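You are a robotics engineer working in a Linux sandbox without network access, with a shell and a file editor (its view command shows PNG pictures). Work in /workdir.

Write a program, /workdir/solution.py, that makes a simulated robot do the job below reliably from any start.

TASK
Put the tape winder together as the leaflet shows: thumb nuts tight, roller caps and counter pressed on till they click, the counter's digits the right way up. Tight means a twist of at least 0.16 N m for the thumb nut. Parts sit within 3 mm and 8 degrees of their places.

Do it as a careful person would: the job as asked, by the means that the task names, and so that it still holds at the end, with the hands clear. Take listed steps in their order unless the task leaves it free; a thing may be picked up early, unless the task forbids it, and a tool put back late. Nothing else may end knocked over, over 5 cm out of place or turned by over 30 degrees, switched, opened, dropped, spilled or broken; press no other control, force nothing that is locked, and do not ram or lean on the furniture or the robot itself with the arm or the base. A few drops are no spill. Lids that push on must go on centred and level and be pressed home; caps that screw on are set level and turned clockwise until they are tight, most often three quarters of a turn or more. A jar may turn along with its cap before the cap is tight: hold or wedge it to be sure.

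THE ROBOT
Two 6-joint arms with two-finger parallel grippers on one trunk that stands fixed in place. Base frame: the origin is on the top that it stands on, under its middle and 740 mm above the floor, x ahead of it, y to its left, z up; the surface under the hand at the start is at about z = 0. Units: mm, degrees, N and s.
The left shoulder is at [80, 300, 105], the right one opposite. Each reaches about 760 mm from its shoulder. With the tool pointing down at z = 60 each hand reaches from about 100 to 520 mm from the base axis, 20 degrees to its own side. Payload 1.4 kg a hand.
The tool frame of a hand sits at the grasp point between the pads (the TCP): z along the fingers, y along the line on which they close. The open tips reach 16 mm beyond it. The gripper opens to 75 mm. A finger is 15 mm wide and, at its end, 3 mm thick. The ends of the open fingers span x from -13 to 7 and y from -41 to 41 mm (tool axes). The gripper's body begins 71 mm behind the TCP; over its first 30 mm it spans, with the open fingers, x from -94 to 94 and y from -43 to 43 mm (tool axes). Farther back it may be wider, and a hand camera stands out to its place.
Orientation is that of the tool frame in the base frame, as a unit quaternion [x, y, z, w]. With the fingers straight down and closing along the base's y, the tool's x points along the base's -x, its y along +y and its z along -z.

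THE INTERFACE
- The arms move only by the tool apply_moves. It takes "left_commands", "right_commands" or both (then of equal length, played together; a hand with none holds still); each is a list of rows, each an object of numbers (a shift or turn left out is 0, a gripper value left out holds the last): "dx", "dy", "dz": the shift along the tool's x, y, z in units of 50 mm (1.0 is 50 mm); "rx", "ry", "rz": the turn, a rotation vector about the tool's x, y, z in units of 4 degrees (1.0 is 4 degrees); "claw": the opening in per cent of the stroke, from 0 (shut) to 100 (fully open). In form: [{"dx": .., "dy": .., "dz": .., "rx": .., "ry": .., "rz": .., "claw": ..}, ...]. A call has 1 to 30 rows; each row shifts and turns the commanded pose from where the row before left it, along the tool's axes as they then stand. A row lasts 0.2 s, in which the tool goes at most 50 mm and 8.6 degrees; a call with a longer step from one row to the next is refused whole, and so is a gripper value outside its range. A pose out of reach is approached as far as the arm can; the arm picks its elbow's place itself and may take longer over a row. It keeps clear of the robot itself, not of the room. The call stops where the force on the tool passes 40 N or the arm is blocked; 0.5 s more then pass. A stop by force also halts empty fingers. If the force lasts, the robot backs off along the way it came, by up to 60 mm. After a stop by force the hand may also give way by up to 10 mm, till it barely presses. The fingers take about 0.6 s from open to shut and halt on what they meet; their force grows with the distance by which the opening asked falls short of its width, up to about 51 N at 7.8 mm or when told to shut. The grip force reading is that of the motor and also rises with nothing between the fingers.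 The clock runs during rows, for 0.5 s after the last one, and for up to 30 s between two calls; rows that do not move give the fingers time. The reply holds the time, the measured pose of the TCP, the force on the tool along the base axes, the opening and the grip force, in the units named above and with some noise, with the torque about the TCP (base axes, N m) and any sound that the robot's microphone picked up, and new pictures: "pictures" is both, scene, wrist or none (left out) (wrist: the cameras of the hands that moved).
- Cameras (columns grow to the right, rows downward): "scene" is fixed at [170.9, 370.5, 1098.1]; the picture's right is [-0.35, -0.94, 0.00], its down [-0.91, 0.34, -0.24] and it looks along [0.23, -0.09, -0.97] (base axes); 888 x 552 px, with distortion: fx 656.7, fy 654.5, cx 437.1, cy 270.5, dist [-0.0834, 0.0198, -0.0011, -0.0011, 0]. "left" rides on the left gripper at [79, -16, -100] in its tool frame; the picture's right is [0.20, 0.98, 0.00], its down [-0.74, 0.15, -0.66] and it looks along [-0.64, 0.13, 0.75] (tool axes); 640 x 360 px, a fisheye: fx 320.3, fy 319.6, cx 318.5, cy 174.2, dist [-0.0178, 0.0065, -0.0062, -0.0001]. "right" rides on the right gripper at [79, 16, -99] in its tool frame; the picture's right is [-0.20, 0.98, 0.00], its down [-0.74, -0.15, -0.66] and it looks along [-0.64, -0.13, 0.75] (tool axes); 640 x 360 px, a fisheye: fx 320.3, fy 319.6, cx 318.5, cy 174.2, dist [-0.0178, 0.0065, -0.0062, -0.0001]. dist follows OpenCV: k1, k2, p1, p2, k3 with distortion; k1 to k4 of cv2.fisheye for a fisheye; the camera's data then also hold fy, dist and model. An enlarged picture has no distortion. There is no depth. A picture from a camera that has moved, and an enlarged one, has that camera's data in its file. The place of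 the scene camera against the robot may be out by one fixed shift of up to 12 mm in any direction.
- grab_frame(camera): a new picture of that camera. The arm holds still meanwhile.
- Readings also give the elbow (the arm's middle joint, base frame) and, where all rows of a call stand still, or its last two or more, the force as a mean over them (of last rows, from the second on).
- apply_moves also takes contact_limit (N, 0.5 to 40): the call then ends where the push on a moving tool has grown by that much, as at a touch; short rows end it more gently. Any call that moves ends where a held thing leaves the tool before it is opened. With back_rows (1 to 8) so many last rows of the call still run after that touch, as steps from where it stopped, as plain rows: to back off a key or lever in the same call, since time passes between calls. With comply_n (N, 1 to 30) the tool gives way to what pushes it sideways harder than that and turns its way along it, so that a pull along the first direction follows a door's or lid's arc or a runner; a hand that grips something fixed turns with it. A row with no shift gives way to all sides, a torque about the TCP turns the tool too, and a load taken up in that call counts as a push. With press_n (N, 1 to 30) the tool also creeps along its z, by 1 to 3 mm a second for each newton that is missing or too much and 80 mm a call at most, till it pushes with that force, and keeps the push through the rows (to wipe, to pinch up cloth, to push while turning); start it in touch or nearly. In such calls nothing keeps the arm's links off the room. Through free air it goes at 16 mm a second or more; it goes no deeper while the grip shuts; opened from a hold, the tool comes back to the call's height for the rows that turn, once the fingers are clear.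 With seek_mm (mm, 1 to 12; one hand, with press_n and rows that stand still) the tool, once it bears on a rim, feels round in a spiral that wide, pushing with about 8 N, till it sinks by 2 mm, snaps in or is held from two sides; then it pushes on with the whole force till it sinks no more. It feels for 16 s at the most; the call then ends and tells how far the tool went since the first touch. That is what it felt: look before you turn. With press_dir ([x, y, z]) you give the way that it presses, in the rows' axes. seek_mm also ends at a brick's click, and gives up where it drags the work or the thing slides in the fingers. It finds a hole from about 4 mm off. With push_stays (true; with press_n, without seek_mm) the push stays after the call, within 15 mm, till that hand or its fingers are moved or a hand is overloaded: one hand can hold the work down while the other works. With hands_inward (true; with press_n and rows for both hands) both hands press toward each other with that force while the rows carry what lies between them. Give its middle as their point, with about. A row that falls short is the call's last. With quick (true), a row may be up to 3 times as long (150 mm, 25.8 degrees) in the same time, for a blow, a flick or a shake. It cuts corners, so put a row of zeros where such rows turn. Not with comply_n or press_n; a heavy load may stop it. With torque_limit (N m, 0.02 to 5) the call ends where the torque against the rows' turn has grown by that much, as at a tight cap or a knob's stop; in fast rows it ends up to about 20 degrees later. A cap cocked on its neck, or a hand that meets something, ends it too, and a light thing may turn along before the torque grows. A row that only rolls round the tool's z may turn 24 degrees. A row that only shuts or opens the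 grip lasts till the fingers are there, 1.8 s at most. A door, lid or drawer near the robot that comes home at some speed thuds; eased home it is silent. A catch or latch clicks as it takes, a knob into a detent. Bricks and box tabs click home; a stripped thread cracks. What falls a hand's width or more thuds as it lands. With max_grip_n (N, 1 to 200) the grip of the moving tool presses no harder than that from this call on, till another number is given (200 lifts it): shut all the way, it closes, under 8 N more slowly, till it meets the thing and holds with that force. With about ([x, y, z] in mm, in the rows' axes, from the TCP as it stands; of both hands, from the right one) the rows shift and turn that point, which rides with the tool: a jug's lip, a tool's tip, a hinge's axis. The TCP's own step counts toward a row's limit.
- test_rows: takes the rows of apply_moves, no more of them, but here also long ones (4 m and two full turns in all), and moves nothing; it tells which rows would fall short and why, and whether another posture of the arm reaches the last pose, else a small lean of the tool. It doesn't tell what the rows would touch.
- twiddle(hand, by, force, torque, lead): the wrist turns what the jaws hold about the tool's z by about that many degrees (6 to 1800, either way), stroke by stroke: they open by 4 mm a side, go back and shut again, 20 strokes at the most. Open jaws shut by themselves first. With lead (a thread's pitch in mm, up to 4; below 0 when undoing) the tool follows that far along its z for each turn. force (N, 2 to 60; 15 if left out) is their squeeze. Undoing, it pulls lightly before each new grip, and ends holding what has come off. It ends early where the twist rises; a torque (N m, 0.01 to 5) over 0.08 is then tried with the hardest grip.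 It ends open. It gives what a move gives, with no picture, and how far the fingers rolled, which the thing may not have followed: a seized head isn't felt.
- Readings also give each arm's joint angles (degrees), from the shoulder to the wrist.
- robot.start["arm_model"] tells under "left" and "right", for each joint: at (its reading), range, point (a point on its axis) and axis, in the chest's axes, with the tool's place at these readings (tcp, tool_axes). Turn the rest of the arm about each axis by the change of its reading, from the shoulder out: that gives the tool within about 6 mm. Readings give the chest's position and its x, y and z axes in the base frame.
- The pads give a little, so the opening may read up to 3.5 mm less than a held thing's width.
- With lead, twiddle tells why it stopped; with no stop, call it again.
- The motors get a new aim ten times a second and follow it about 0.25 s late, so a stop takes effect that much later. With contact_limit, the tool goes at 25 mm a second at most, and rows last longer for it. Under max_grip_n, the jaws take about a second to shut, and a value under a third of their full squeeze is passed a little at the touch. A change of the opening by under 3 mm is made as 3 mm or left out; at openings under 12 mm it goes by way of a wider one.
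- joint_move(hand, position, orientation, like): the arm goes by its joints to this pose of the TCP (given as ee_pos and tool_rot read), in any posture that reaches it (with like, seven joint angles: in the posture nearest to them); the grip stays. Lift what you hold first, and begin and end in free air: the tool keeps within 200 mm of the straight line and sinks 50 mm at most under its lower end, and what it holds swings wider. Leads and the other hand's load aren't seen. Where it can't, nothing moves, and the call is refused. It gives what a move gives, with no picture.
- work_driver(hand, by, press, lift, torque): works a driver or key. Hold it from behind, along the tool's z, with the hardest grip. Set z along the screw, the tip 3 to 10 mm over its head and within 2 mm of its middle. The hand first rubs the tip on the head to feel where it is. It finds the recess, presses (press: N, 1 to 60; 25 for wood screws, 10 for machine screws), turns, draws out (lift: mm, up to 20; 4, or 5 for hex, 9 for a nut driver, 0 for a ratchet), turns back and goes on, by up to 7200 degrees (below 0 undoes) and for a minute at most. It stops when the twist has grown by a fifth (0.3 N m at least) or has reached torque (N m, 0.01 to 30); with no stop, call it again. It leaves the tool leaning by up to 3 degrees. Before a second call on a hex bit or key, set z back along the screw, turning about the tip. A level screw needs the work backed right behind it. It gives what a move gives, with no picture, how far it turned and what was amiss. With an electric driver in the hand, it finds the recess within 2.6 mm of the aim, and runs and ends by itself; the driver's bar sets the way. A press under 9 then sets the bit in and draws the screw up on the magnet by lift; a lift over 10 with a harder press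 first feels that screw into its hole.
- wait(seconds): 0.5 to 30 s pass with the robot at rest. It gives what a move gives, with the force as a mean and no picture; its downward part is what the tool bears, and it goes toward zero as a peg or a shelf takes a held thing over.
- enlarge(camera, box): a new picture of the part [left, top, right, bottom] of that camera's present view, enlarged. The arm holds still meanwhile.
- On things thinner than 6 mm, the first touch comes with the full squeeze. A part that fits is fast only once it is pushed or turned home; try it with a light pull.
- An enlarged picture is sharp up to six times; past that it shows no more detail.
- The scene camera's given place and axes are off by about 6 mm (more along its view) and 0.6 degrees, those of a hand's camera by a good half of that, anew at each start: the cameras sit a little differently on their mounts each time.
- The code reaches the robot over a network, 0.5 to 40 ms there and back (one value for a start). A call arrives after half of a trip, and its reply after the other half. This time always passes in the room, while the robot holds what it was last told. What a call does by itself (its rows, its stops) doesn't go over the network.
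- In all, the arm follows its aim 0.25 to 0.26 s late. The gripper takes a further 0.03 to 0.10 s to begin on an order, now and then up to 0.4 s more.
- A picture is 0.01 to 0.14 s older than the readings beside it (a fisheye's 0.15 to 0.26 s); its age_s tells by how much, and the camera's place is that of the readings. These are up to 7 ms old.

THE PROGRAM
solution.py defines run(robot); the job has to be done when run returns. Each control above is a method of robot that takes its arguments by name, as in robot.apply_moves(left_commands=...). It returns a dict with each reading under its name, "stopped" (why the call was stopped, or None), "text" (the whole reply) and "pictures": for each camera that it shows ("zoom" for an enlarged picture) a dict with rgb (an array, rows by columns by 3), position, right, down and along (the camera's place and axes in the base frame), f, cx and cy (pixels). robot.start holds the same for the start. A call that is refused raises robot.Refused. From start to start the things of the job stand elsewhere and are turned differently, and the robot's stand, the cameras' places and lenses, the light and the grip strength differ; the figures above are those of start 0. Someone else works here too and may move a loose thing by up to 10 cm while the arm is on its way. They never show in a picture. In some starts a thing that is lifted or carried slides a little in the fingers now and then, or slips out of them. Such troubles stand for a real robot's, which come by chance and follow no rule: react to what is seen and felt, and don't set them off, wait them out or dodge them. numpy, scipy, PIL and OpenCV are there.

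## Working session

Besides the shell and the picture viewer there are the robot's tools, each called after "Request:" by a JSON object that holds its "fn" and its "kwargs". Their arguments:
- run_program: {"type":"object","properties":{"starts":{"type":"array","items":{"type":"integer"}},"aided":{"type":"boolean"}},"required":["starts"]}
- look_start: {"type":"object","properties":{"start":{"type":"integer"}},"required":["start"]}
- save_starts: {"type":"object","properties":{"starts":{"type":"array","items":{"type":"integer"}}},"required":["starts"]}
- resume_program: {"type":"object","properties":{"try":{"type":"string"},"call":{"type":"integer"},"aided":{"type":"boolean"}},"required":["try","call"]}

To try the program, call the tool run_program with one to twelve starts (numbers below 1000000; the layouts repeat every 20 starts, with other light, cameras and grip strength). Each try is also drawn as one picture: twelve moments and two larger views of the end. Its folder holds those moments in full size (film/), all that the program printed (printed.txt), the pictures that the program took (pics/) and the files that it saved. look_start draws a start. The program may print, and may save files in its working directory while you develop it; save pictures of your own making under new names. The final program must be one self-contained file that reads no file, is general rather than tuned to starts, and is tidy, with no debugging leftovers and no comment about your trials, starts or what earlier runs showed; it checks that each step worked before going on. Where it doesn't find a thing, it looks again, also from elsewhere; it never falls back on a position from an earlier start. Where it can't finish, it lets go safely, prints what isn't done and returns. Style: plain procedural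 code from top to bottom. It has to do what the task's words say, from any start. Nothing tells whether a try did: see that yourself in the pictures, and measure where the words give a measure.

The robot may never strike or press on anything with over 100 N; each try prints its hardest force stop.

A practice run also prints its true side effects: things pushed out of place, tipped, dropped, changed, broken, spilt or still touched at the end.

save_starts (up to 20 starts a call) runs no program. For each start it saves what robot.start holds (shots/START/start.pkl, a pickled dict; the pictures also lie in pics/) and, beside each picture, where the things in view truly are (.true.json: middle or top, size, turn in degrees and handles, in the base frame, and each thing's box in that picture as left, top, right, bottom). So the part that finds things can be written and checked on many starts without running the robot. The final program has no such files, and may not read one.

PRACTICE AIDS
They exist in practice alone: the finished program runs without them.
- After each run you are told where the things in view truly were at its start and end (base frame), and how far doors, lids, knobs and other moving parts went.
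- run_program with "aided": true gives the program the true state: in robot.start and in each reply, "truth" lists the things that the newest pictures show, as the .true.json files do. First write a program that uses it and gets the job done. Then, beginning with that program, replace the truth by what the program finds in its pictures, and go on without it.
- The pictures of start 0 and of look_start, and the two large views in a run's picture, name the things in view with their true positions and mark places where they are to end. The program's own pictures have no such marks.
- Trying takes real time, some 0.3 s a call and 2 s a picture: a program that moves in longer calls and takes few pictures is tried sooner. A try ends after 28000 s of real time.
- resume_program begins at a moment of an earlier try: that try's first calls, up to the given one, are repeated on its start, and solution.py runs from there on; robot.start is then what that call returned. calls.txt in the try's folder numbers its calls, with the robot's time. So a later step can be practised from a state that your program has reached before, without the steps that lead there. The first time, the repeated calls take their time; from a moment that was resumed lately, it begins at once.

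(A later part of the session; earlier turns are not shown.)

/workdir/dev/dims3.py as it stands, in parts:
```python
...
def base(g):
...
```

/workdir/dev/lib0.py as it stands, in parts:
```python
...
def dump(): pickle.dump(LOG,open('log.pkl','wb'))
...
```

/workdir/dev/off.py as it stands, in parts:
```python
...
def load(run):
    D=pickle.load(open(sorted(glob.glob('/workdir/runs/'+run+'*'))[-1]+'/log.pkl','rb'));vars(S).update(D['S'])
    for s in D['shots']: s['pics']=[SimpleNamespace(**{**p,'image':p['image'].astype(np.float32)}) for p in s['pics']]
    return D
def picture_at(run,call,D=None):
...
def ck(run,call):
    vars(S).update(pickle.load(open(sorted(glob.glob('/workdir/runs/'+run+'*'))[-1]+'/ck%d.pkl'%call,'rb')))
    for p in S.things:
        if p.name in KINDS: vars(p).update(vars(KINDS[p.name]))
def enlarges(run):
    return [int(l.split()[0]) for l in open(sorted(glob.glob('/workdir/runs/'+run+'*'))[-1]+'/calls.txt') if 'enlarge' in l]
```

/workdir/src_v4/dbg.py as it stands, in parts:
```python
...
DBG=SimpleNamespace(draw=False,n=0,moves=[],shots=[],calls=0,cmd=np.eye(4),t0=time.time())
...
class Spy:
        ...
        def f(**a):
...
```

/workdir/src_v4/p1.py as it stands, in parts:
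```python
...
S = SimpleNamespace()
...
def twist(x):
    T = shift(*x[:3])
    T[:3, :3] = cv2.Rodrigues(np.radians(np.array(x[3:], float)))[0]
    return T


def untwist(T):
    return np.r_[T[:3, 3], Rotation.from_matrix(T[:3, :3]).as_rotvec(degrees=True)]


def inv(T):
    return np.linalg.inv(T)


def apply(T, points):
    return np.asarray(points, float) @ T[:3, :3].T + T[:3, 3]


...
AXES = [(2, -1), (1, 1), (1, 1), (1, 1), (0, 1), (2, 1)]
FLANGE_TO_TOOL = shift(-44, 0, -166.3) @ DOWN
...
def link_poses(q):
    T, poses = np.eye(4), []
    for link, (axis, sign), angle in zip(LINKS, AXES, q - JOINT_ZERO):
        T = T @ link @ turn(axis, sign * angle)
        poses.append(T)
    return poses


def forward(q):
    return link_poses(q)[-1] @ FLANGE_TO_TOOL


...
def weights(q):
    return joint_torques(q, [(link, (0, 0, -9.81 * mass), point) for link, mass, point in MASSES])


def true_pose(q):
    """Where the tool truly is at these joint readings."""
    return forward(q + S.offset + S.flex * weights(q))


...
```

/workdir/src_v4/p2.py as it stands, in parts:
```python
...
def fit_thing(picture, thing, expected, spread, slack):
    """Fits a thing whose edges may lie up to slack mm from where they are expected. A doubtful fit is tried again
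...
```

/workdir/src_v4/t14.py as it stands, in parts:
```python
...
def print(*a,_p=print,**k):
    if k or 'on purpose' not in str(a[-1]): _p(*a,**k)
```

```bash
cd /workdir && cat src/p8.py; cat dev/q7.py; cat dev/off.py; cat dev/ed.py; cat LL
```

```text
# ---------------------------------------------------------------- the job

def nearest_loose(name):
    return min([part for part in known(name) if part.seat is None], default=None, key=lambda part: radius(part.pose[:3, 3]))


def find_again(part):
    forget(part)
    search(part.name, part.pose[:3, 3])


def fetch(job):
    """Takes the nearest loose part for a job. One that is too far is drawn nearer first, and one that has fallen over
    or cannot be put on as it lies is set down anew."""
    for _ in range(7):
        if not nearest_loose(job.name):
            search(job.name, S.base.pose[:3, 3])
        part = nearest_loose(job.name)
        steepest = 34 if part.reach > 27 else 46
        grasp = None if fallen(part) else plan_grasp(part, job, steepest)
        way = plan_drag(part) if not grasp and radius(part.pose[:3, 3]) > 480 and not over_plate(part.pose) else None
        if way and not (fallen(part) and plan_righting(part)):
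            drag(part, *way)
            continue
        grasp = None if fallen(part) else grasp or plan_grasp(part, job, 46)
        if grasp:
            return take(part, *grasp)
        grasp = plan_righting(part) if fallen(part) else plan_grasp(part, None, 46)
        if not grasp:
            find_again(part)
            break
        take(part, *grasp)
        lift()
        look_in_hand()
        find_again(set_down())
    raise Trouble('no way was found to take the ' + job.name)


def look_at_seat(job, part):
    """Looks for a part on its guide; if it is there, updates its pose and returns that as seen from its seat."""
    picture = look_at_base()
    seat = S.base.pose @ job.seat
    fits = []
    for height in np.arange(0, job.mouth + 3, 4):
        expected = seat @ shift(0, 0, height)
        fits.append(fit_thing(picture, part, expected, (0.7, 0.7, 3, 1.5, 1.5, 5 if part.keyed else 0.01), 2.5))
        if fits[-1][1] > 0.75:
            break
    T, share = max(fits, key=lambda fit: fit[1])
    note('on seat', part.name, untwist(inv(seat) @ T), share, colour_misfit(picture, part, T))
    if share > 0.5 and colour_misfit(picture, part, T) < 2.2:
        part.pose = T
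        return inv(seat) @ T
    return None


def seated(job, part):
    T = look_at_seat(job, part)
    return T is not None and np.linalg.norm(T[:3, 3]) < 2 and angle_between(np.eye(4), T) < 6


def fit_part(job):
    """One try at a job; a part that is on its guide already is taken there."""
    if S.started:
        grasp = plan_grasp(S.started, job, 46)
        if not grasp:
            raise Trouble('there is no way to take the ' + job.name + ' again')
        take(S.started, *grasp)
    elif not S.held:
        fetch(job)
    if not (S.started and on_guide(job)):
        S.started = None
        put_on(job)
    S.started = S.held
    {'counter': press_home, 'roller cap': press_home, 'thumb nut': screw_home}.get(job.name, slide_home)(job)
    part = let_go()
    if not seated(job, part):
        raise Trouble('the ' + job.name + ' was not seen at its place')
    part.seat = job.seat


def recover(job, keep):
    """Gets the hand clear after a trouble and finds out where the part has got to. A part that is still held well
    may be kept in the fingers."""
    part = S.held or S.started
    if S.held and not S.started:
        set_claw(0, part.squeeze)
        if holding() and keep:
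            return
        if holding():
            lift()
            return find_again(set_down())
    if S.held:
        let_go()
    else:
        relax()
        rise(40)
    S.started = None
    if part and over_plate(part.pose):
        look_towards(apply(S.base.pose @ job.seat, (0, 0, 0)), 200)
        if look_at_seat(job, part) is not None:
            S.started = part
            return
    if part:
        find_again(part)


def do_job(job):
    S.started, S.clicked = None, False
    for S.attempt in range(8):
        try:
            if S.attempt:
                recover(job, S.attempt % 2)
            fit_part(job)
            return
        except Trouble as trouble:
            note('TROUBLE', trouble)
            print('Trying again:', trouble)
    raise Trouble('the ' + job.name + ' could not be fitted')


def crank_askew(crank):
    """Looks how far the crank has turned from the way that the leaflet shows."""
    picture = look_at_base()
    T, share = fit_loose(picture, crank, 1, 0.2, 2)
    if share < 0.5:
        raise Trouble('the crank was not seen')
    angle = heading((inv(S.base.pose) @ T)[:3, 0])
    note('crank', angle, share)
    crank.seat = shift(*crank.seat[:3, 3]) @ turn(2, angle)
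    place_base(S.base.pose)
    return angle


def knob_poses(crank, by, yaw, tilt):
    """The tool's poses that swing the crank's knob round by an angle, facing along yaw halfway."""
    T = hand_pose((0, 0, 0), yaw - by / 2, tilt)
    grip = inv(crank.pose) @ shift(*apply(crank.pose, (*KNOB, 8)) - apply(T, (0, 0, 16))) @ T
    return [crank.pose @ turn(2, angle) @ grip for angle in np.linspace(0, by, 6)]


def swing_crank(crank, by):
    """Leads the crank's knob round between the fingers, without squeezing it."""
    def cost(attitude):
        return max(awkwardness(T, clearance(T, 24, crank)) if within_reach(T) else np.inf
                   for T in knob_poses(crank, by, *attitude))

    tangents = heading(crank.pose[:3, 0]) + by / 2 + np.array([0, 180, -25, 25, 155, 205, -50, 50, 130, 230])
    attitude = min(((yaw, tilt) for yaw in tangents for tilt in (12, 20, 28)), key=cost)
    note('knob', attitude, cost(attitude))
    if cost(attitude) == np.inf:
        raise Trouble('the crank cannot be reached')
    set_claw(24)
    travel(shift(0, 0, 35) @ knob_poses(crank, by, *attitude)[0])
    steer([need(shift(0, 0, 14) @ knob_poses(crank, by, *attitude)[0])], step=10)
    look_at_base()
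    poses = knob_poses(crank, by, *attitude)
    steer([need(poses[0])], step=5)
    set_claw(13)
    note('knob gap', S.gap, (S.tool - poses[0])[:3, 3], S.reply['left_finger_force'])
    steer([need(T) for T in poses[1:]], step=10, pause=False)
    note('knob miss', (S.tool - poses[-1])[:3, 3], S.reply['left_contact_force'])
    set_claw(24)
    rise(40)
    crank.seat = crank.seat @ turn(2, by)
    place_base(S.base.pose)


def square_crank():
    """The crank turns freely and may have moved since it was put on: swings it back to how the leaflet shows it, each
    further time beyond that by what the swing before fell short. Tells whether it stands so."""
    crank, aim = known('crank flange')[0], None
    for _ in range(7):
        try:
            look_towards(crank.pose[:3, 3], 210)
            angle = crank_askew(crank)
            if abs(angle) < 5:
                return True
            aim = 0 if aim is None or abs(angle) > 15 else np.clip(aim - 0.7 * angle, -12, 12)
            swing_crank(crank, np.clip(aim - angle, -50, 50))
        except Trouble as trouble:
            note('TROUBLE', trouble)
            print('Trying again:', trouble)
            set_claw(24)
            rise(40)
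    return False


def withdraw():
    """Lets go of what is held and takes the hand clear."""
    try:
        if S.held and not S.started and holding():
            lift()
            set_down()
        elif S.held:
            let_go()
        travel(hand_pose(polar(10, 200, 200), 10, 20))
    except Trouble as trouble:
        print('The hand could not withdraw fully:', trouble)


def run(robot):
    left = [job.name for job in JOBS] + ['direction of the crank']
    try:
        begin(robot)
        calibrate_arm()
        survey()
        for job in JOBS:
            note('=====', job.name, checkpoint(job.name))
            do_job(job)
            left.remove(job.name)
            if job.name == 'thumb nut' and job.name not in left:
                square_crank()
        note('=====', 'crank', checkpoint())
        if square_crank():
            left.pop()
    except (Trouble, robot.Refused) as trouble:
        print('Giving up:', trouble)
    withdraw()
    print('Not done: ' + ', '.join(left) if left else 'The tape winder is put together.')
exec(open('/workdir/dev/off.py').read())
import re
A={'counter':[(595.4,432.8)],'empty core':[(647,484)],'full roll':[(701.4,538.9)],'lower flange':[(778,445.4),(693,360.6)]}
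sh={40:(0,0),43:(0,0),44:(-35.4,-35.4),46:(-35.4,-35.4),47:(-70.7,0),48:(0,0),49:(0,0),50:(-35.4,-35.4)}
B={40:(438,298),43:(433,311),44:(423,244),46:(411,275),47:(379,283),48:(444,296),49:(447,295),50:(419,243)}
def jac(q):
    T=forward(q);J=[]
    for u in np.eye(6):
        P=forward(q+1e-3*u);J.append(np.r_[(P-T)[:3,3],Rotation.from_matrix(P[:3,:3]@T[:3,:3].T).as_rotvec()*1000]/1e-3)
    return np.array(J).T*180/np.pi/1000   # m/rad
def newpose(q,shf,lam,w=1):
    W=np.diag([1,1,1,w,w,w]);J=W@jac(q)
    d=np.degrees(J.T@np.linalg.solve(J@J.T+lam**2*np.eye(6),np.r_[shf/1000,0,0,0]))
    return forward(q+S.offset+S.flex*weights(q)+d),d
np.set_printoptions(precision=1)
for s in map(int,sys.argv[1:]):
    run='043_start%d'%s;D=load(run);L=open('/workdir/runs/%s/log.txt'%run).read()
    q0=D['moves'][0]['q'];shf=(forward(q0)-true_pose(q0))[:3,3]
    b=np.array(re.search(r'11 base \[(.*?)\]',L).group(1).split(),float)
    berr=np.r_[B[s],0]-b[:3]
    print(s,'start shift',shf,'base shift',berr)
    for c,kind_,n,p,rest in re.findall(r'\[(\d+)\] (found|loose) ([a-z ]+) \[(.*?)\](.*)',L):
        if n not in A or (kind_=='loose' and float(rest.split()[-2])<.7): continue
        p=np.array(p.split(),float);e=min((p+berr-np.r_[np.add(x,sh[s]),4] for x in A[n]),key=np.linalg.norm)
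        if np.linalg.norm(e)>28: continue
        m=[m for m in D['moves'] if m['call']<=int(c)][-1];q=m['q'];out=[]
        for lam in (0,.01,.02):
            T,d=newpose(q,shf,lam);P=T@inv(true_pose(q))
            out.append(apply(P,p)-p-berr+e)
        print(c,kind_,n[:7],'q3 %.0f/%.0f'%(q[2],m['aim'][2]),'err',e,'->',*out,'dq3 %.0f'%newpose(q,shf,0)[1][2])
import glob,os,sys,pickle,time,json
sys.path.insert(0,'/workdir/dev');from sheet import sheet
src=''.join(open(f).read() for f in sorted(glob.glob('/workdir/src/p?.py')))+'\nif "run" not in globals():\n    def run(r): pass\n'+open('/workdir/src/dbg.py').read()
exec(src)
def note(*w): print(*[round(float(x),2) if isinstance(x,(float,np.floating)) else x for x in w])
os.makedirs('/workdir/runs/off',exist_ok=True);os.chdir('/workdir/runs/off')
def load(run):
    D=pickle.load(open(sorted(glob.glob('/workdir/runs/'+run+'*'))[-1]+'/log.pkl','rb'));vars(S).update(D['S'])
    for s in D['shots']: s['pics']=[SimpleNamespace(**{**p,'image':p['image'].astype(np.float32)}) for p in s['pics']]
    return D
def picture_at(run,call,D=None):
    d=sorted(glob.glob('/workdir/runs/'+run+'*'))[-1]
    calls=[int(l.split()[0]) for l in open(d+'/calls.txt') if 'enlarge' in l]
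    fs=sorted(glob.glob(d+'/pics/*zoom.png'),key=lambda f:int(os.path.basename(f).split('_')[0]))
    calls=calls[len(calls)-len(fs):]
    f=fs[calls.index(call)];j=json.load(open(f[:-3]+'json'));j['rgb']=cv2.imread(f)[...,::-1]
    m=[m for m in (D or pickle.load(open(d+'/log.pkl','rb')))['moves'] if m['call']<=call][-1]
    S.q,S.gap=m['q'],m['gap'];S.tool=true_pose(S.q)
    return as_picture(j)
def ck(run,call):
    vars(S).update(pickle.load(open(sorted(glob.glob('/workdir/runs/'+run+'*'))[-1]+'/ck%d.pkl'%call,'rb')))
    for p in S.things:
        if p.name in KINDS: vars(p).update(vars(KINDS[p.name]))
def enlarges(run):
    return [int(l.split()[0]) for l in open(sorted(glob.glob('/workdir/runs/'+run+'*'))[-1]+'/calls.txt') if 'enlarge' in l]
def sub(f,a,b):
    s=open('/workdir/src/'+f.replace('.py','')+'.py').read(); assert s.count(a)>=1,(f,a); open('/workdir/src/'+f.replace('.py','')+'.py','w').write(s.replace(a,b,1))
def cut(f,a,b,new):
    s=open('/workdir/src/'+f.replace('.py','')+'.py').read(); i=s.index(a); j=s.index(b,i+1) if b else len(s); open('/workdir/src/'+f.replace('.py','')+'.py','w').write(s[:i]+new+s[j:])
#!/bin/bash
# LL run from to
sed 's/np.float64//g' /workdir/runs/$1*/log.txt | grep -v 'settle\|found\|stops so far\|stray?\|joint_move' | awk -v a=$2 -v b=$3 '{n=substr($1,2)+0} n>=a && n<=b' | sed -E 's/([0-9]\.[0-9]{2})[0-9]+/\1/g; s/ +/ /g' | cut -c1-${4:-150}
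```

```bash
cd /workdir && cp -r src src_v5 && ls runs | tail -30 && grep -n "arm 11\|base \[" runs/043_start40/log.txt | head -5 && head -60 runs/043_start40/calls.txt | cut -c1-100 && nproc && du -sh runs && df -h . | tail -1
```

```text
034_start16
034_start9
035_start10
035_start12
035_start15
035_start9
036_start9
037_start9
038_start1
038_start3
038_start5
038_start7
039_start21
039_start22
039_start25
039_start39
040_start25
041_start25
042_start25
043_start40
043_start43
043_start44
043_start46
043_start47
043_start48
043_start49
043_start50
044_start40
045_start40
off
3:[44] arm 11 [-0.   -0.97  0.31  6.33  0.39  0.16 -0.   -0.01  0.   -0.1  -0.54  0.  ] rms [1.05 1.04 0.71 0.8  1.58 0.49]
4:[44] 11 base [ 408.67  300.3     3.     -0.      0.01 -130.79]
195:[121] base [ 0.5   0.74  0.27 -0.1  -0.18  0.08] 0.83
197:[123] base [-1.15 -1.11 -0.61 -0.05 -0.17  0.2 ] 0.84
202:[126] base [ 1.04  0.71  0.34 -0.15 -0.09 -0.14] 0.82
1 1.8 s apply_moves
2 3.3 s apply_moves
3 4.0 s joint_move
4 6.6 s apply_moves
5 7.3 s joint_move
6 8.6 s apply_moves
7 8.6 s enlarge
8 9.7 s apply_moves
9 9.7 s enlarge
10 10.9 s apply_moves
11 10.9 s enlarge
12 12.7 s apply_moves
13 13.4 s joint_move
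14 13.4 s enlarge
15 16.1 s apply_moves
16 16.8 s joint_move
17 16.8 s enlarge
18 19.7 s apply_moves
19 20.4 s joint_move
20 20.4 s enlarge
21 23.6 s apply_moves
22 24.3 s joint_move
23 24.3 s enlarge
24 30.1 s apply_moves
25 30.8 s joint_move
26 30.8 s enlarge
27 35.8 s apply_moves
28 36.5 s joint_move
29 36.5 s enlarge
30 38.5 s apply_moves
31 39.2 s joint_move
32 39.2 s enlarge
33 42.6 s apply_moves
34 43.3 s joint_move
35 43.3 s enlarge
36 47.9 s apply_moves
37 48.6 s joint_move
38 48.6 s enlarge
39 52.9 s apply_moves
40 53.6 s joint_move
41 53.6 s enlarge
42 58.9 s apply_moves
43 59.6 s joint_move
44 59.6 s enlarge
45 67.0 s apply_moves
46 67.7 s apply_moves
47 68.4 s joint_move
48 68.4 s enlarge
49 87.6 s apply_moves
50 88.3 s joint_move
51 88.3 s enlarge
52 107.7 s apply_moves
53 108.4 s joint_move
54 108.5 s enlarge
55 126.7 s apply_moves
56 127.4 s joint_move
57 127.4 s enlarge
58 142.8 s apply_moves
59 148.6 s apply_moves
60 149.3 s joint_move
2
6.7G	runs
/dev/vda        252G   10G   72G  13% /
```

```bash
cd /workdir && cat > dev/q8.py <<'E'
exec(open('/workdir/dev/off.py').read())
DBG.draw=False
out={}
for s in (40,43,44,46,47,48,49,50):
    run='043_start%d'%s;D=load(run)
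    c=min(int(f.split('/ck')[1][:-4]) for f in glob.glob('/workdir/runs/%s/ck*.pkl'%run));ck(run,c)
    things=S.things;S.things=[];sg=[]
    for call in [e for e in enlarges(run) if 12<e<c][:11]:
        p=picture_at(run,call,D)
        T,sh=fit_thing(p,S.base,S.base.pose,(10,10,10,3,3,3),4)
        sg.append((p.q,inv(p.tool)@T,sh))
    out[s]=dict(sg=sg,q0=D['moves'][0]['q'],offset=S.offset,flex=S.flex,base=S.base.pose)
    print(s,[round(x[2],2) for x in sg],[round(x[0][2]) for x in sg])
pickle.dump(out,open('/workdir/dev/sight.pkl','wb'))
E
time python3 dev/q8.py
```

```text
40 [np.float64(0.8), np.float64(0.8), np.float64(0.82), np.float64(0.79), np.float64(0.74), np.float64(0.8), np.float64(0.82), np.float64(0.81), np.float64(0.78), np.float64(0.82), np.float64(0.79)] [97, 94, 91, 96, 123, 100, 94, 84, 97, 85, 117]
43 [np.float64(0.76), np.float64(0.83), np.float64(0.82), np.float64(0.81), np.float64(0.76), np.float64(0.81), np.float64(0.85), np.float64(0.85), np.float64(0.74), np.float64(0.84), np.float64(0.79)] [97, 91, 85, 92, 120, 94, 88, 78, 92, 77, 116]
44 [np.float64(0.79), np.float64(0.82), np.float64(0.83), np.float64(0.77), np.float64(0.74), np.float64(0.81), np.float64(0.81), np.float64(0.82), np.float64(0.79), np.float64(0.77), np.float64(0.75)] [97, 93, 88, 94, 121, 97, 91, 79, 95, 80, 116]
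46 [np.float64(0.79), np.float64(0.82), np.float64(0.83), np.float64(0.77), np.float64(0.77), np.float64(0.82), np.float64(0.84), np.float64(0.86), np.float64(0.81), np.float64(0.81), np.float64(0.78)] [97, 96, 91, 97, 124, 100, 95, 83, 97, 83, 118]
47 [np.float64(0.87), np.float64(0.87), np.float64(0.88), np.float64(0.87), np.float64(0.81), np.float64(0.85), np.float64(0.9), np.float64(0.88), np.float64(0.84), np.float64(0.85), np.float64(0.85)] [97, 102, 99, 103, 129, 108, 104, 94, 105, 94, 122]
48 [np.float64(0.7), np.float64(0.79), np.float64(0.79), np.float64(0.78), np.float64(0.76), np.float64(0.78), np.float64(0.82), np.float64(0.81), np.float64(0.74), np.float64(0.73), np.float64(0.74)] [97, 90, 88, 92, 120, 95, 91, 82, 96, 78, 115]
49 [np.float64(0.81), np.float64(0.85), np.float64(0.88), np.float64(0.85), np.float64(0.83), np.float64(0.8), np.float64(0.87), np.float64(0.89), np.float64(0.8), np.float64(0.8), np.float64(0.82)] [97, 88, 83, 88, 118, 91, 86, 75, 91, 72, 114]
50 [np.float64(0.82), np.float64(0.86), np.float64(0.86), np.float64(0.83), np.float64(0.76), np.float64(0.81), np.float64(0.84), np.float64(0.86), np.float64(0.79), np.float64(0.82), np.float64(0.81)] [97, 94, 91, 97, 124, 101, 94, 85, 98, 88, 117]
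real	0m21.250s
user	0m18.037s
sys	0m0.888s
```

```bash
cd /workdir && cat > dev/q9.py <<'E'
exec(open('/workdir/dev/off.py').read())
import re
G=pickle.load(open('/workdir/dev/sight.pkl','rb'))
A={'counter':[(595.4,432.8)],'empty core':[(647,484)],'full roll':[(701.4,538.9)],'lower flange':[(778,445.4),(693,360.6)]}
sh={40:(0,0),43:(0,0),44:(-35.4,-35.4),46:(-35.4,-35.4),47:(-70.7,0),48:(0,0),49:(0,0),50:(-35.4,-35.4)}
B={40:(438,298),43:(433,311),44:(423,244),46:(411,275),47:(379,283),48:(444,296),49:(447,295),50:(419,243)}
def jac(q):
    poses=link_poses(q);tool=(poses[-1]@FLANGE_TO_TOOL)[:3,3]
    axes=np.array([sign*T[:3,axis] for T,(axis,sign) in zip(poses,AXES)]);o=np.array([T[:3,3] for T in poses])
    return np.hstack([np.cross(axes,tool-o)/1000,axes]).T
def pinv(q,lam,w):
    W=np.diag([1,1,1,w,w,w]);J=W@jac(q)
    return np.degrees(J.T@np.linalg.inv(J@J.T+lam**2*np.eye(6))@W)[:,:3]/1000
def fit(g,lam,w,mode):
    sightings=[(q,T) for q,T,_ in g['sg']];level=g['base'];q0=g['q0'];w0=weights(q0)
    loads=[weights(q) for q,_ in sightings];P=[pinv(q,lam,w) for q,_ in sightings]
    usual=np.array([0,0.09,0.08,0.6,0.5,0])
    spread=np.r_[1e-3,[4]*5,1e-3,0.05,0.1,0.5,0.7,1e-3,40,40,3,0.02,0.02,10,[0.15]*3,[0.3]*3,[1e-3 if mode!=2 else 5]*3]
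    def shf(x): return (mode>0)*(forward(q0)-forward(q0+x[:6]+(usual+x[6:12])*w0))[:3,3]+x[24:27]
    def misfit(x):
        x=x*spread;to_base,mount=inv(level@twist(x[12:18])),twist(x[18:24]);s=shf(x)
        return np.concatenate([untwist(to_base@forward(q+x[:6]+(usual+x[6:12])*load+p@s)@mount@seen)/(0.5,0.5,0.4,0.1,0.1,0.15) for (q,seen),load,p in zip(sightings,loads,P)])
    r=least_squares(lambda x:np.r_[misfit(x),x],np.zeros(27),loss='soft_l1',f_scale=2,max_nfev=25);x=r.x*spread
    s=shf(x)
    return dict(f=lambda q:forward(q+x[:6]+(usual+x[6:12])*weights(q)+pinv(q,lam,w)@s)@twist(x[18:24]),d=lambda q:pinv(q,lam,w)@s,x=x,s=s,cost=r.cost,base=level@twist(x[12:18]),rms=misfit(r.x).reshape(-1,6).std(0))
if __name__=='__main__':
  np.set_printoptions(precision=1)
  for s in G:
    run='043_start%d'%s;D=load(run);L=open('/workdir/runs/%s/log.txt'%run).read();print('== start',s)
    Ms=[fit(G[s],0.01,1,0),fit(G[s],0.01,1,1),fit(G[s],0.01,1,2)]
    for M in Ms: print('  cost %.1f'%M['cost'],'off',M['x'][:6],'flex',M['x'][6:12].round(2).tolist(),'shift',M['s'],'base err',M['base'][:3,3]-np.r_[B[s],0],'rms',M['rms'])
    if len(sys.argv)>1 and str(s) in sys.argv[1:]:
      for c,kind_,n,p,rest in re.findall(r'\[(\d+)\] (found|loose) ([a-z ]+) \[(.*?)\](.*)',L):
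        if n not in A or (kind_=='loose' and float(rest.split()[-2])<.7): continue
        p=np.array(p.split(),float);q=[m for m in D['moves'] if m['call']<=int(c)][-1]['q'];out=[]
        for M in Ms:
            pp=apply(M['f'](q)@inv(true_pose(q)),p)-M['base'][:3,3]+np.r_[B[s],0]
            out.append(min((pp-np.r_[np.add(x,sh[s]),4] for x in A[n]),key=np.linalg.norm))
        if np.linalg.norm(out[0])<28: print('   ',c,kind_,n[:7],'q3 %.0f'%q[2],*out,'dq3 %.0f'%Ms[1]['d'](q)[2])
E
time python3 dev/q9.py 40 50
```

```text
== start 40
  cost 28.1 off [-0.  -1.   0.2  6.4  0.4  0.1] flex [-0.0, -0.01, 0.0, -0.09, -0.48, 0.0] shift [-0. -0. -0.] base err [-29.4   2.3   3.6] rms [1.  1.  0.7 0.8 1.5 0.5]
  cost 35.9 off [-0.  -1.   0.2  6.7  0.4  0.2] flex [-0.0, -0.01, -0.03, 0.0, -0.8, 0.0] shift [29.2 -1.2 -6.6] base err [-0.8  1.2 -3.5] rms [1.  0.9 0.7 1.1 1.8 0.6]
  cost 33.0 off [-0.  -1.1  0.2  6.7  0.4  0.2] flex [-0.0, -0.01, -0.02, -0.01, -0.75, 0.0] shift [21.1 -1.6 -2.1] base err [-8.9  0.8  1.7] rms [1.  0.9 0.7 1.  1.7 0.6]
    48 found empty c q3 34 [12.8  3.4  5.9] [4.6 1.1 1.1] [7.5 1.9 2.6] dq3 -22
    48 found full ro q3 34 [20.6  7.7  0.1] [12.2  5.5 -4.6] [15.1  6.3 -3.2] dq3 -22
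    48 found counter q3 34 [14.5  2.1  1.7] [ 6.4 -0.2 -3.2] [ 9.2  0.6 -1.7] dq3 -22
    54 found lower f q3 35 [8.9 2.1 2.3] [ 0.3  0.4 -2.7] [ 3.3  1.  -1.2] dq3 -22
    54 found lower f q3 35 [9.2 2.3 1.9] [ 0.5  0.8 -3. ] [ 3.5  1.3 -1.5] dq3 -22
    61 loose counter q3 32 [14.9  3.7  5.5] [-0.8 -0.9 -0.6] [5.5 0.9 1.7] dq3 -29
    74 loose counter q3 33 [12.3  2.7  4.8] [-0.4 -1.2 -0.4] [4.7 0.3 1.5] dq3 -26
    93 loose counter q3 32 [ 7.1  0.1 -8.8] [ -8.1  -3.7 -14.6] [ -2.   -2.2 -12.5] dq3 -28
    111 loose counter q3 38 [5.9 3.4 3.6] [-3.6  1.2  0. ] [0.2 2.1 1.3] dq3 -23
    113 loose counter q3 35 [11.2  4.1  5. ] [-2.9  0.8  0.7] [3.1 2.2 2.3] dq3 -27
    152 loose lower f q3 60 [-6.4  7.7 -2.6] [-9.4  7.  -2.9] [-7.9  7.3 -2.9] dq3 -14
    176 loose lower f q3 32 [19.8  3.1  2.2] [ 0.7 -2.4 -1.9] [ 9.1 -0.1 -0.5] dq3 -31
    186 loose lower f q3 33 [18.8  4.1  1.1] [ 0.9 -1.2 -2.6] [ 8.8  1.1 -1.4] dq3 -30
    200 loose lower f q3 37 [15.5  2.6 -3.8] [ 0.3  0.6 -5.9] [ 7.1  1.5 -5.3] dq3 -28
    204 loose lower f q3 55 [ 5.4  1.5 -5.3] [ 0.5  0.9 -5.1] [ 2.9  1.2 -5.4] dq3 -17
    206 loose lower f q3 66 [-8.7 -5.7 -5.3] [-11.5  -6.1  -5. ] [-10.1  -5.9  -5.3] dq3 -14
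    399 loose full ro q3 42 [-23.8   5.1   0.6] [-29.8   2.   -0.7] [-27.2   3.3  -0.3] dq3 -18
== start 43
  cost 28.9 off [-0.  -0.8 -0.4 -2.2  1.   3.6] flex [0.0, 0.0, -0.02, -0.04, -0.66, -0.0] shift [-0. -0.  0.] base err [ 8.9  1.2 -2.5] rms [1.1 0.8 1.1 1.1 1.1 0.5]
  cost 29.4 off [ 0.  -0.7 -0.3 -2.3  1.   3.6] flex [-0.0, 0.0, -0.03, -0.03, -0.69, -0.0] shift [-10.1  -0.2   2.4] base err [-1.1  1.  -0.5] rms [1.1 0.8 1.1 1.1 1.2 0.5]
  cost 29.2 off [ 0.  -0.7 -0.3 -2.3  1.   3.6] flex [-0.0, 0.0, -0.03, -0.03, -0.69, -0.0] shift [-9.3  1.   1.1] base err [-0.3  2.2 -1.7] rms [1.1 0.8 1.1 1.1 1.2 0.5]
== start 44
  cost 19.7 off [ 0.  -0.5 -0.  -0.1  0.4  4.1] flex [-0.0, -0.05, -0.09, -0.14, -0.89, 0.0] shift [ 0. -0.  0.] base err [ 0.4 -1.8 -0.4] rms [0.9 0.6 0.8 1.  0.7 0.4]
  cost 19.7 off [ 0.  -0.5 -0.  -0.1  0.4  4.1] flex [-0.0, -0.05, -0.09, -0.14, -0.9, 0.0] shift [-0.8  2.1 -0.9] base err [-0.4  0.3 -1.2] rms [0.8 0.6 0.8 1.  0.7 0.4]
  cost 19.6 off [ 0.  -0.5 -0.  -0.1  0.4  4.1] flex [-0.0, -0.05, -0.09, -0.14, -0.9, 0.0] shift [-0.8  2.7 -0.2] base err [-0.4  0.9 -0.6] rms [0.8 0.6 0.8 1.  0.7 0.4]
== start 46
  cost 24.2 off [-0.  -0.7  0.2 -1.7  0.4  0.2] flex [-0.0, -0.04, -0.06, -0.3, -0.65, -0.0] shift [ 0. -0.  0.] base err [ 5.5  0.7 -2.4] rms [0.7 0.6 1.3 1.2 0.7 0.5]
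  cost 24.9 off [ 0.  -0.7  0.3 -1.7  0.4  0.2] flex [-0.0, -0.04, -0.07, -0.29, -0.65, -0.0] shift [-6.1 -1.1  1.7] base err [-0.6 -0.4 -0.9] rms [0.7 0.6 1.3 1.2 0.8 0.5]
  cost 24.7 off [ 0.  -0.7  0.3 -1.8  0.4  0.2] flex [-0.0, -0.04, -0.07, -0.3, -0.65, 0.0] shift [-3.  -1.3  0.9] base err [ 2.5 -0.6 -1.6] rms [0.7 0.6 1.3 1.2 0.8 0.5]
== start 47
  cost 30.2 off [-0.  -0.7  0.2  0.9 -0.9  2. ] flex [-0.0, -0.04, -0.08, -0.26, -1.08, 0.0] shift [0. 0. 0.] base err [-5.  -3.4  0.1] rms [0.9 0.5 0.8 1.5 1.3 0.6]
  cost 29.6 off [ 0.  -0.8  0.3  1.  -0.9  2. ] flex [0.0, -0.04, -0.08, -0.23, -1.08, -0.0] shift [ 0.6  7.2 -0.7] base err [-4.6  3.6 -0.5] rms [0.9 0.5 0.8 1.5 1.3 0.6]
  cost 29.1 off [ 0.  -0.7  0.2  1.  -0.8  2. ] flex [0.0, -0.04, -0.08, -0.21, -1.04, 0.0] shift [-3.4 11.2 -0.2] base err [-8.7  7.5  0. ] rms [0.8 0.5 0.7 1.5 1.2 0.5]
== start 48
  cost 49.4 off [-0.  -1.1  0.1  3.  -0.3 -2.5] flex [-0.0, -0.02, -0.06, -0.27, -0.81, 0.0] shift [-0.  0. -0.] base err [-13.3   1.1   3.5] rms [0.9 1.3 1.5 1.9 1.6 0.7]
  cost 51.7 off [-0.  -1.1  0.   3.  -0.3 -2.5] flex [-0.0, -0.03, -0.07, -0.25, -0.88, 0.0] shift [12.9 -1.3 -4.8] base err [-0.5 -0.2 -1.3] rms [0.9 1.3 1.5 2.  1.6 0.7]
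  cost 50.9 off [ 0.  -1.1  0.   3.  -0.3 -2.5] flex [0.0, -0.03, -0.06, -0.25, -0.87, 0.0] shift [ 9. -1. -2.] base err [-4.3  0.1  1.6] rms [0.9 1.3 1.5 2.  1.6 0.7]
== start 49
  cost 21.0 off [ 0.  -0.5  0.5 -1.9  0.5 -2.9] flex [-0.0, -0.03, -0.13, -0.13, -0.6, -0.0] shift [ 0. -0.  0.] base err [ 6.1  3.3 -3. ] rms [0.6 0.4 0.9 1.1 0.9 0.5]
  cost 21.7 off [ 0.  -0.5  0.6 -2.   0.5 -2.9] flex [0.0, -0.03, -0.13, -0.13, -0.62, -0.0] shift [-7.4 -3.7  2.7] base err [-1.3 -0.3 -0.6] rms [0.7 0.4 0.9 1.1 0.9 0.5]
  cost 21.4 off [-0.  -0.5  0.6 -2.   0.5 -2.9] flex [0.0, -0.03, -0.13, -0.13, -0.62, -0.0] shift [-4.8 -3.7  1.3] base err [ 1.3 -0.3 -1.9] rms [0.7 0.4 0.9 1.1 0.9 0.5]
== start 50
  cost 34.3 off [ 0.  -1.1  0.5  5.3  1.7 -2. ] flex [-0.0, -0.02, -0.07, -0.27, -0.16, 0.0] shift [-0.  0. -0.] base err [-22.9   6.4   4.2] rms [1.2 0.7 0.9 1.6 0.8 0.7]
  cost 40.1 off [-0.  -1.1  0.4  5.5  1.7 -2. ] flex [0.0, -0.02, -0.09, -0.19, -0.28, 0.0] shift [24.1 -6.7 -6.6] base err [ 0.7 -0.  -2.4] rms [1.2 0.8 0.9 1.8 1.1 0.6]
  cost 38.9 off [-0.  -1.2  0.4  5.5  1.7 -2. ] flex [0.0, -0.02, -0.08, -0.19, -0.27, 0.0] shift [19.6 -7.1 -3.5] base err [-3.9 -0.5  1.2] rms [1.2 0.8 0.9 1.8 1.1 0.6]
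    47 found full ro q3 40 [ 0.7  5.8 -3. ] [-2.4  5.2 -4.4] [-1.8  5.3 -4.2] dq3 -13
    47 found empty c q3 40 [-0.6  3.6 -0.7] [-3.7  3.1 -2.3] [-3.1  3.2 -2. ] dq3 -13
    47 found lower f q3 40 [ 0.1  5.5 -1.7] [-3.   4.9 -3.3] [-2.4  5.  -3.1] dq3 -13
    47 found lower f q3 40 [ 1.7  3.9 -1.5] [-1.4  3.3 -3.3] [-0.9  3.4 -3. ] dq3 -13
    47 found counter q3 40 [-0.   2.1 -0.2] [-3.1  1.6 -1.8] [-2.6  1.6 -1.5] dq3 -13
    60 loose counter q3 46 [-0.2  3.6 -0.5] [-3.   2.8 -1.4] [-2.2  3.  -1.2] dq3 -13
    62 loose counter q3 50 [-0.   3.  -1.2] [-2.6  2.2 -1.7] [-1.7  2.4 -1.6] dq3 -12
    87 loose lower f q3 35 [ 7.1  3.7 -0.2] [-2.1  2.7 -3.2] [ 0.4  2.9 -2.4] dq3 -21
    89 loose lower f q3 37 [ 6.6  4.6 -0.6] [-2.1  3.7 -2.7] [ 0.5  3.9 -2.1] dq3 -21
    117 loose lower f q3 40 [ 4.3  4.5 -2. ] [-1.3  2.9 -3.2] [ 0.4  3.3 -2.9] dq3 -17
    121 loose lower f q3 54 [-9.6  0.2 -4.8] [-12.2  -0.7  -4.8] [-11.3  -0.5  -4.9] dq3 -12
    123 loose lower f q3 63 [-26.5  -4.6  -4.8] [-28.   -5.2  -4.7] [-27.4  -5.   -4.8] dq3 -10
    166 loose empty c q3 38 [ 1.8  4.4 -0.5] [-3.7  2.8 -2.1] [-2.1  3.2 -1.6] dq3 -17
    168 loose empty c q3 45 [ 1.   2.  -1.4] [-2.6  0.9 -2. ] [-1.5  1.2 -1.8] dq3 -14
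    209 loose full ro q3 35 [ 4.3  4.6 -0.2] [-1.7  1.9 -1.9] [ 0.2  2.7 -1.4] dq3 -18
    213 loose full ro q3 52 [-11.6  -5.6  -3.5] [-13.6  -6.6  -3.5] [-12.9  -6.3  -3.5] dq3 -11
real	0m15.244s
user	0m15.085s
sys	0m0.095s
```

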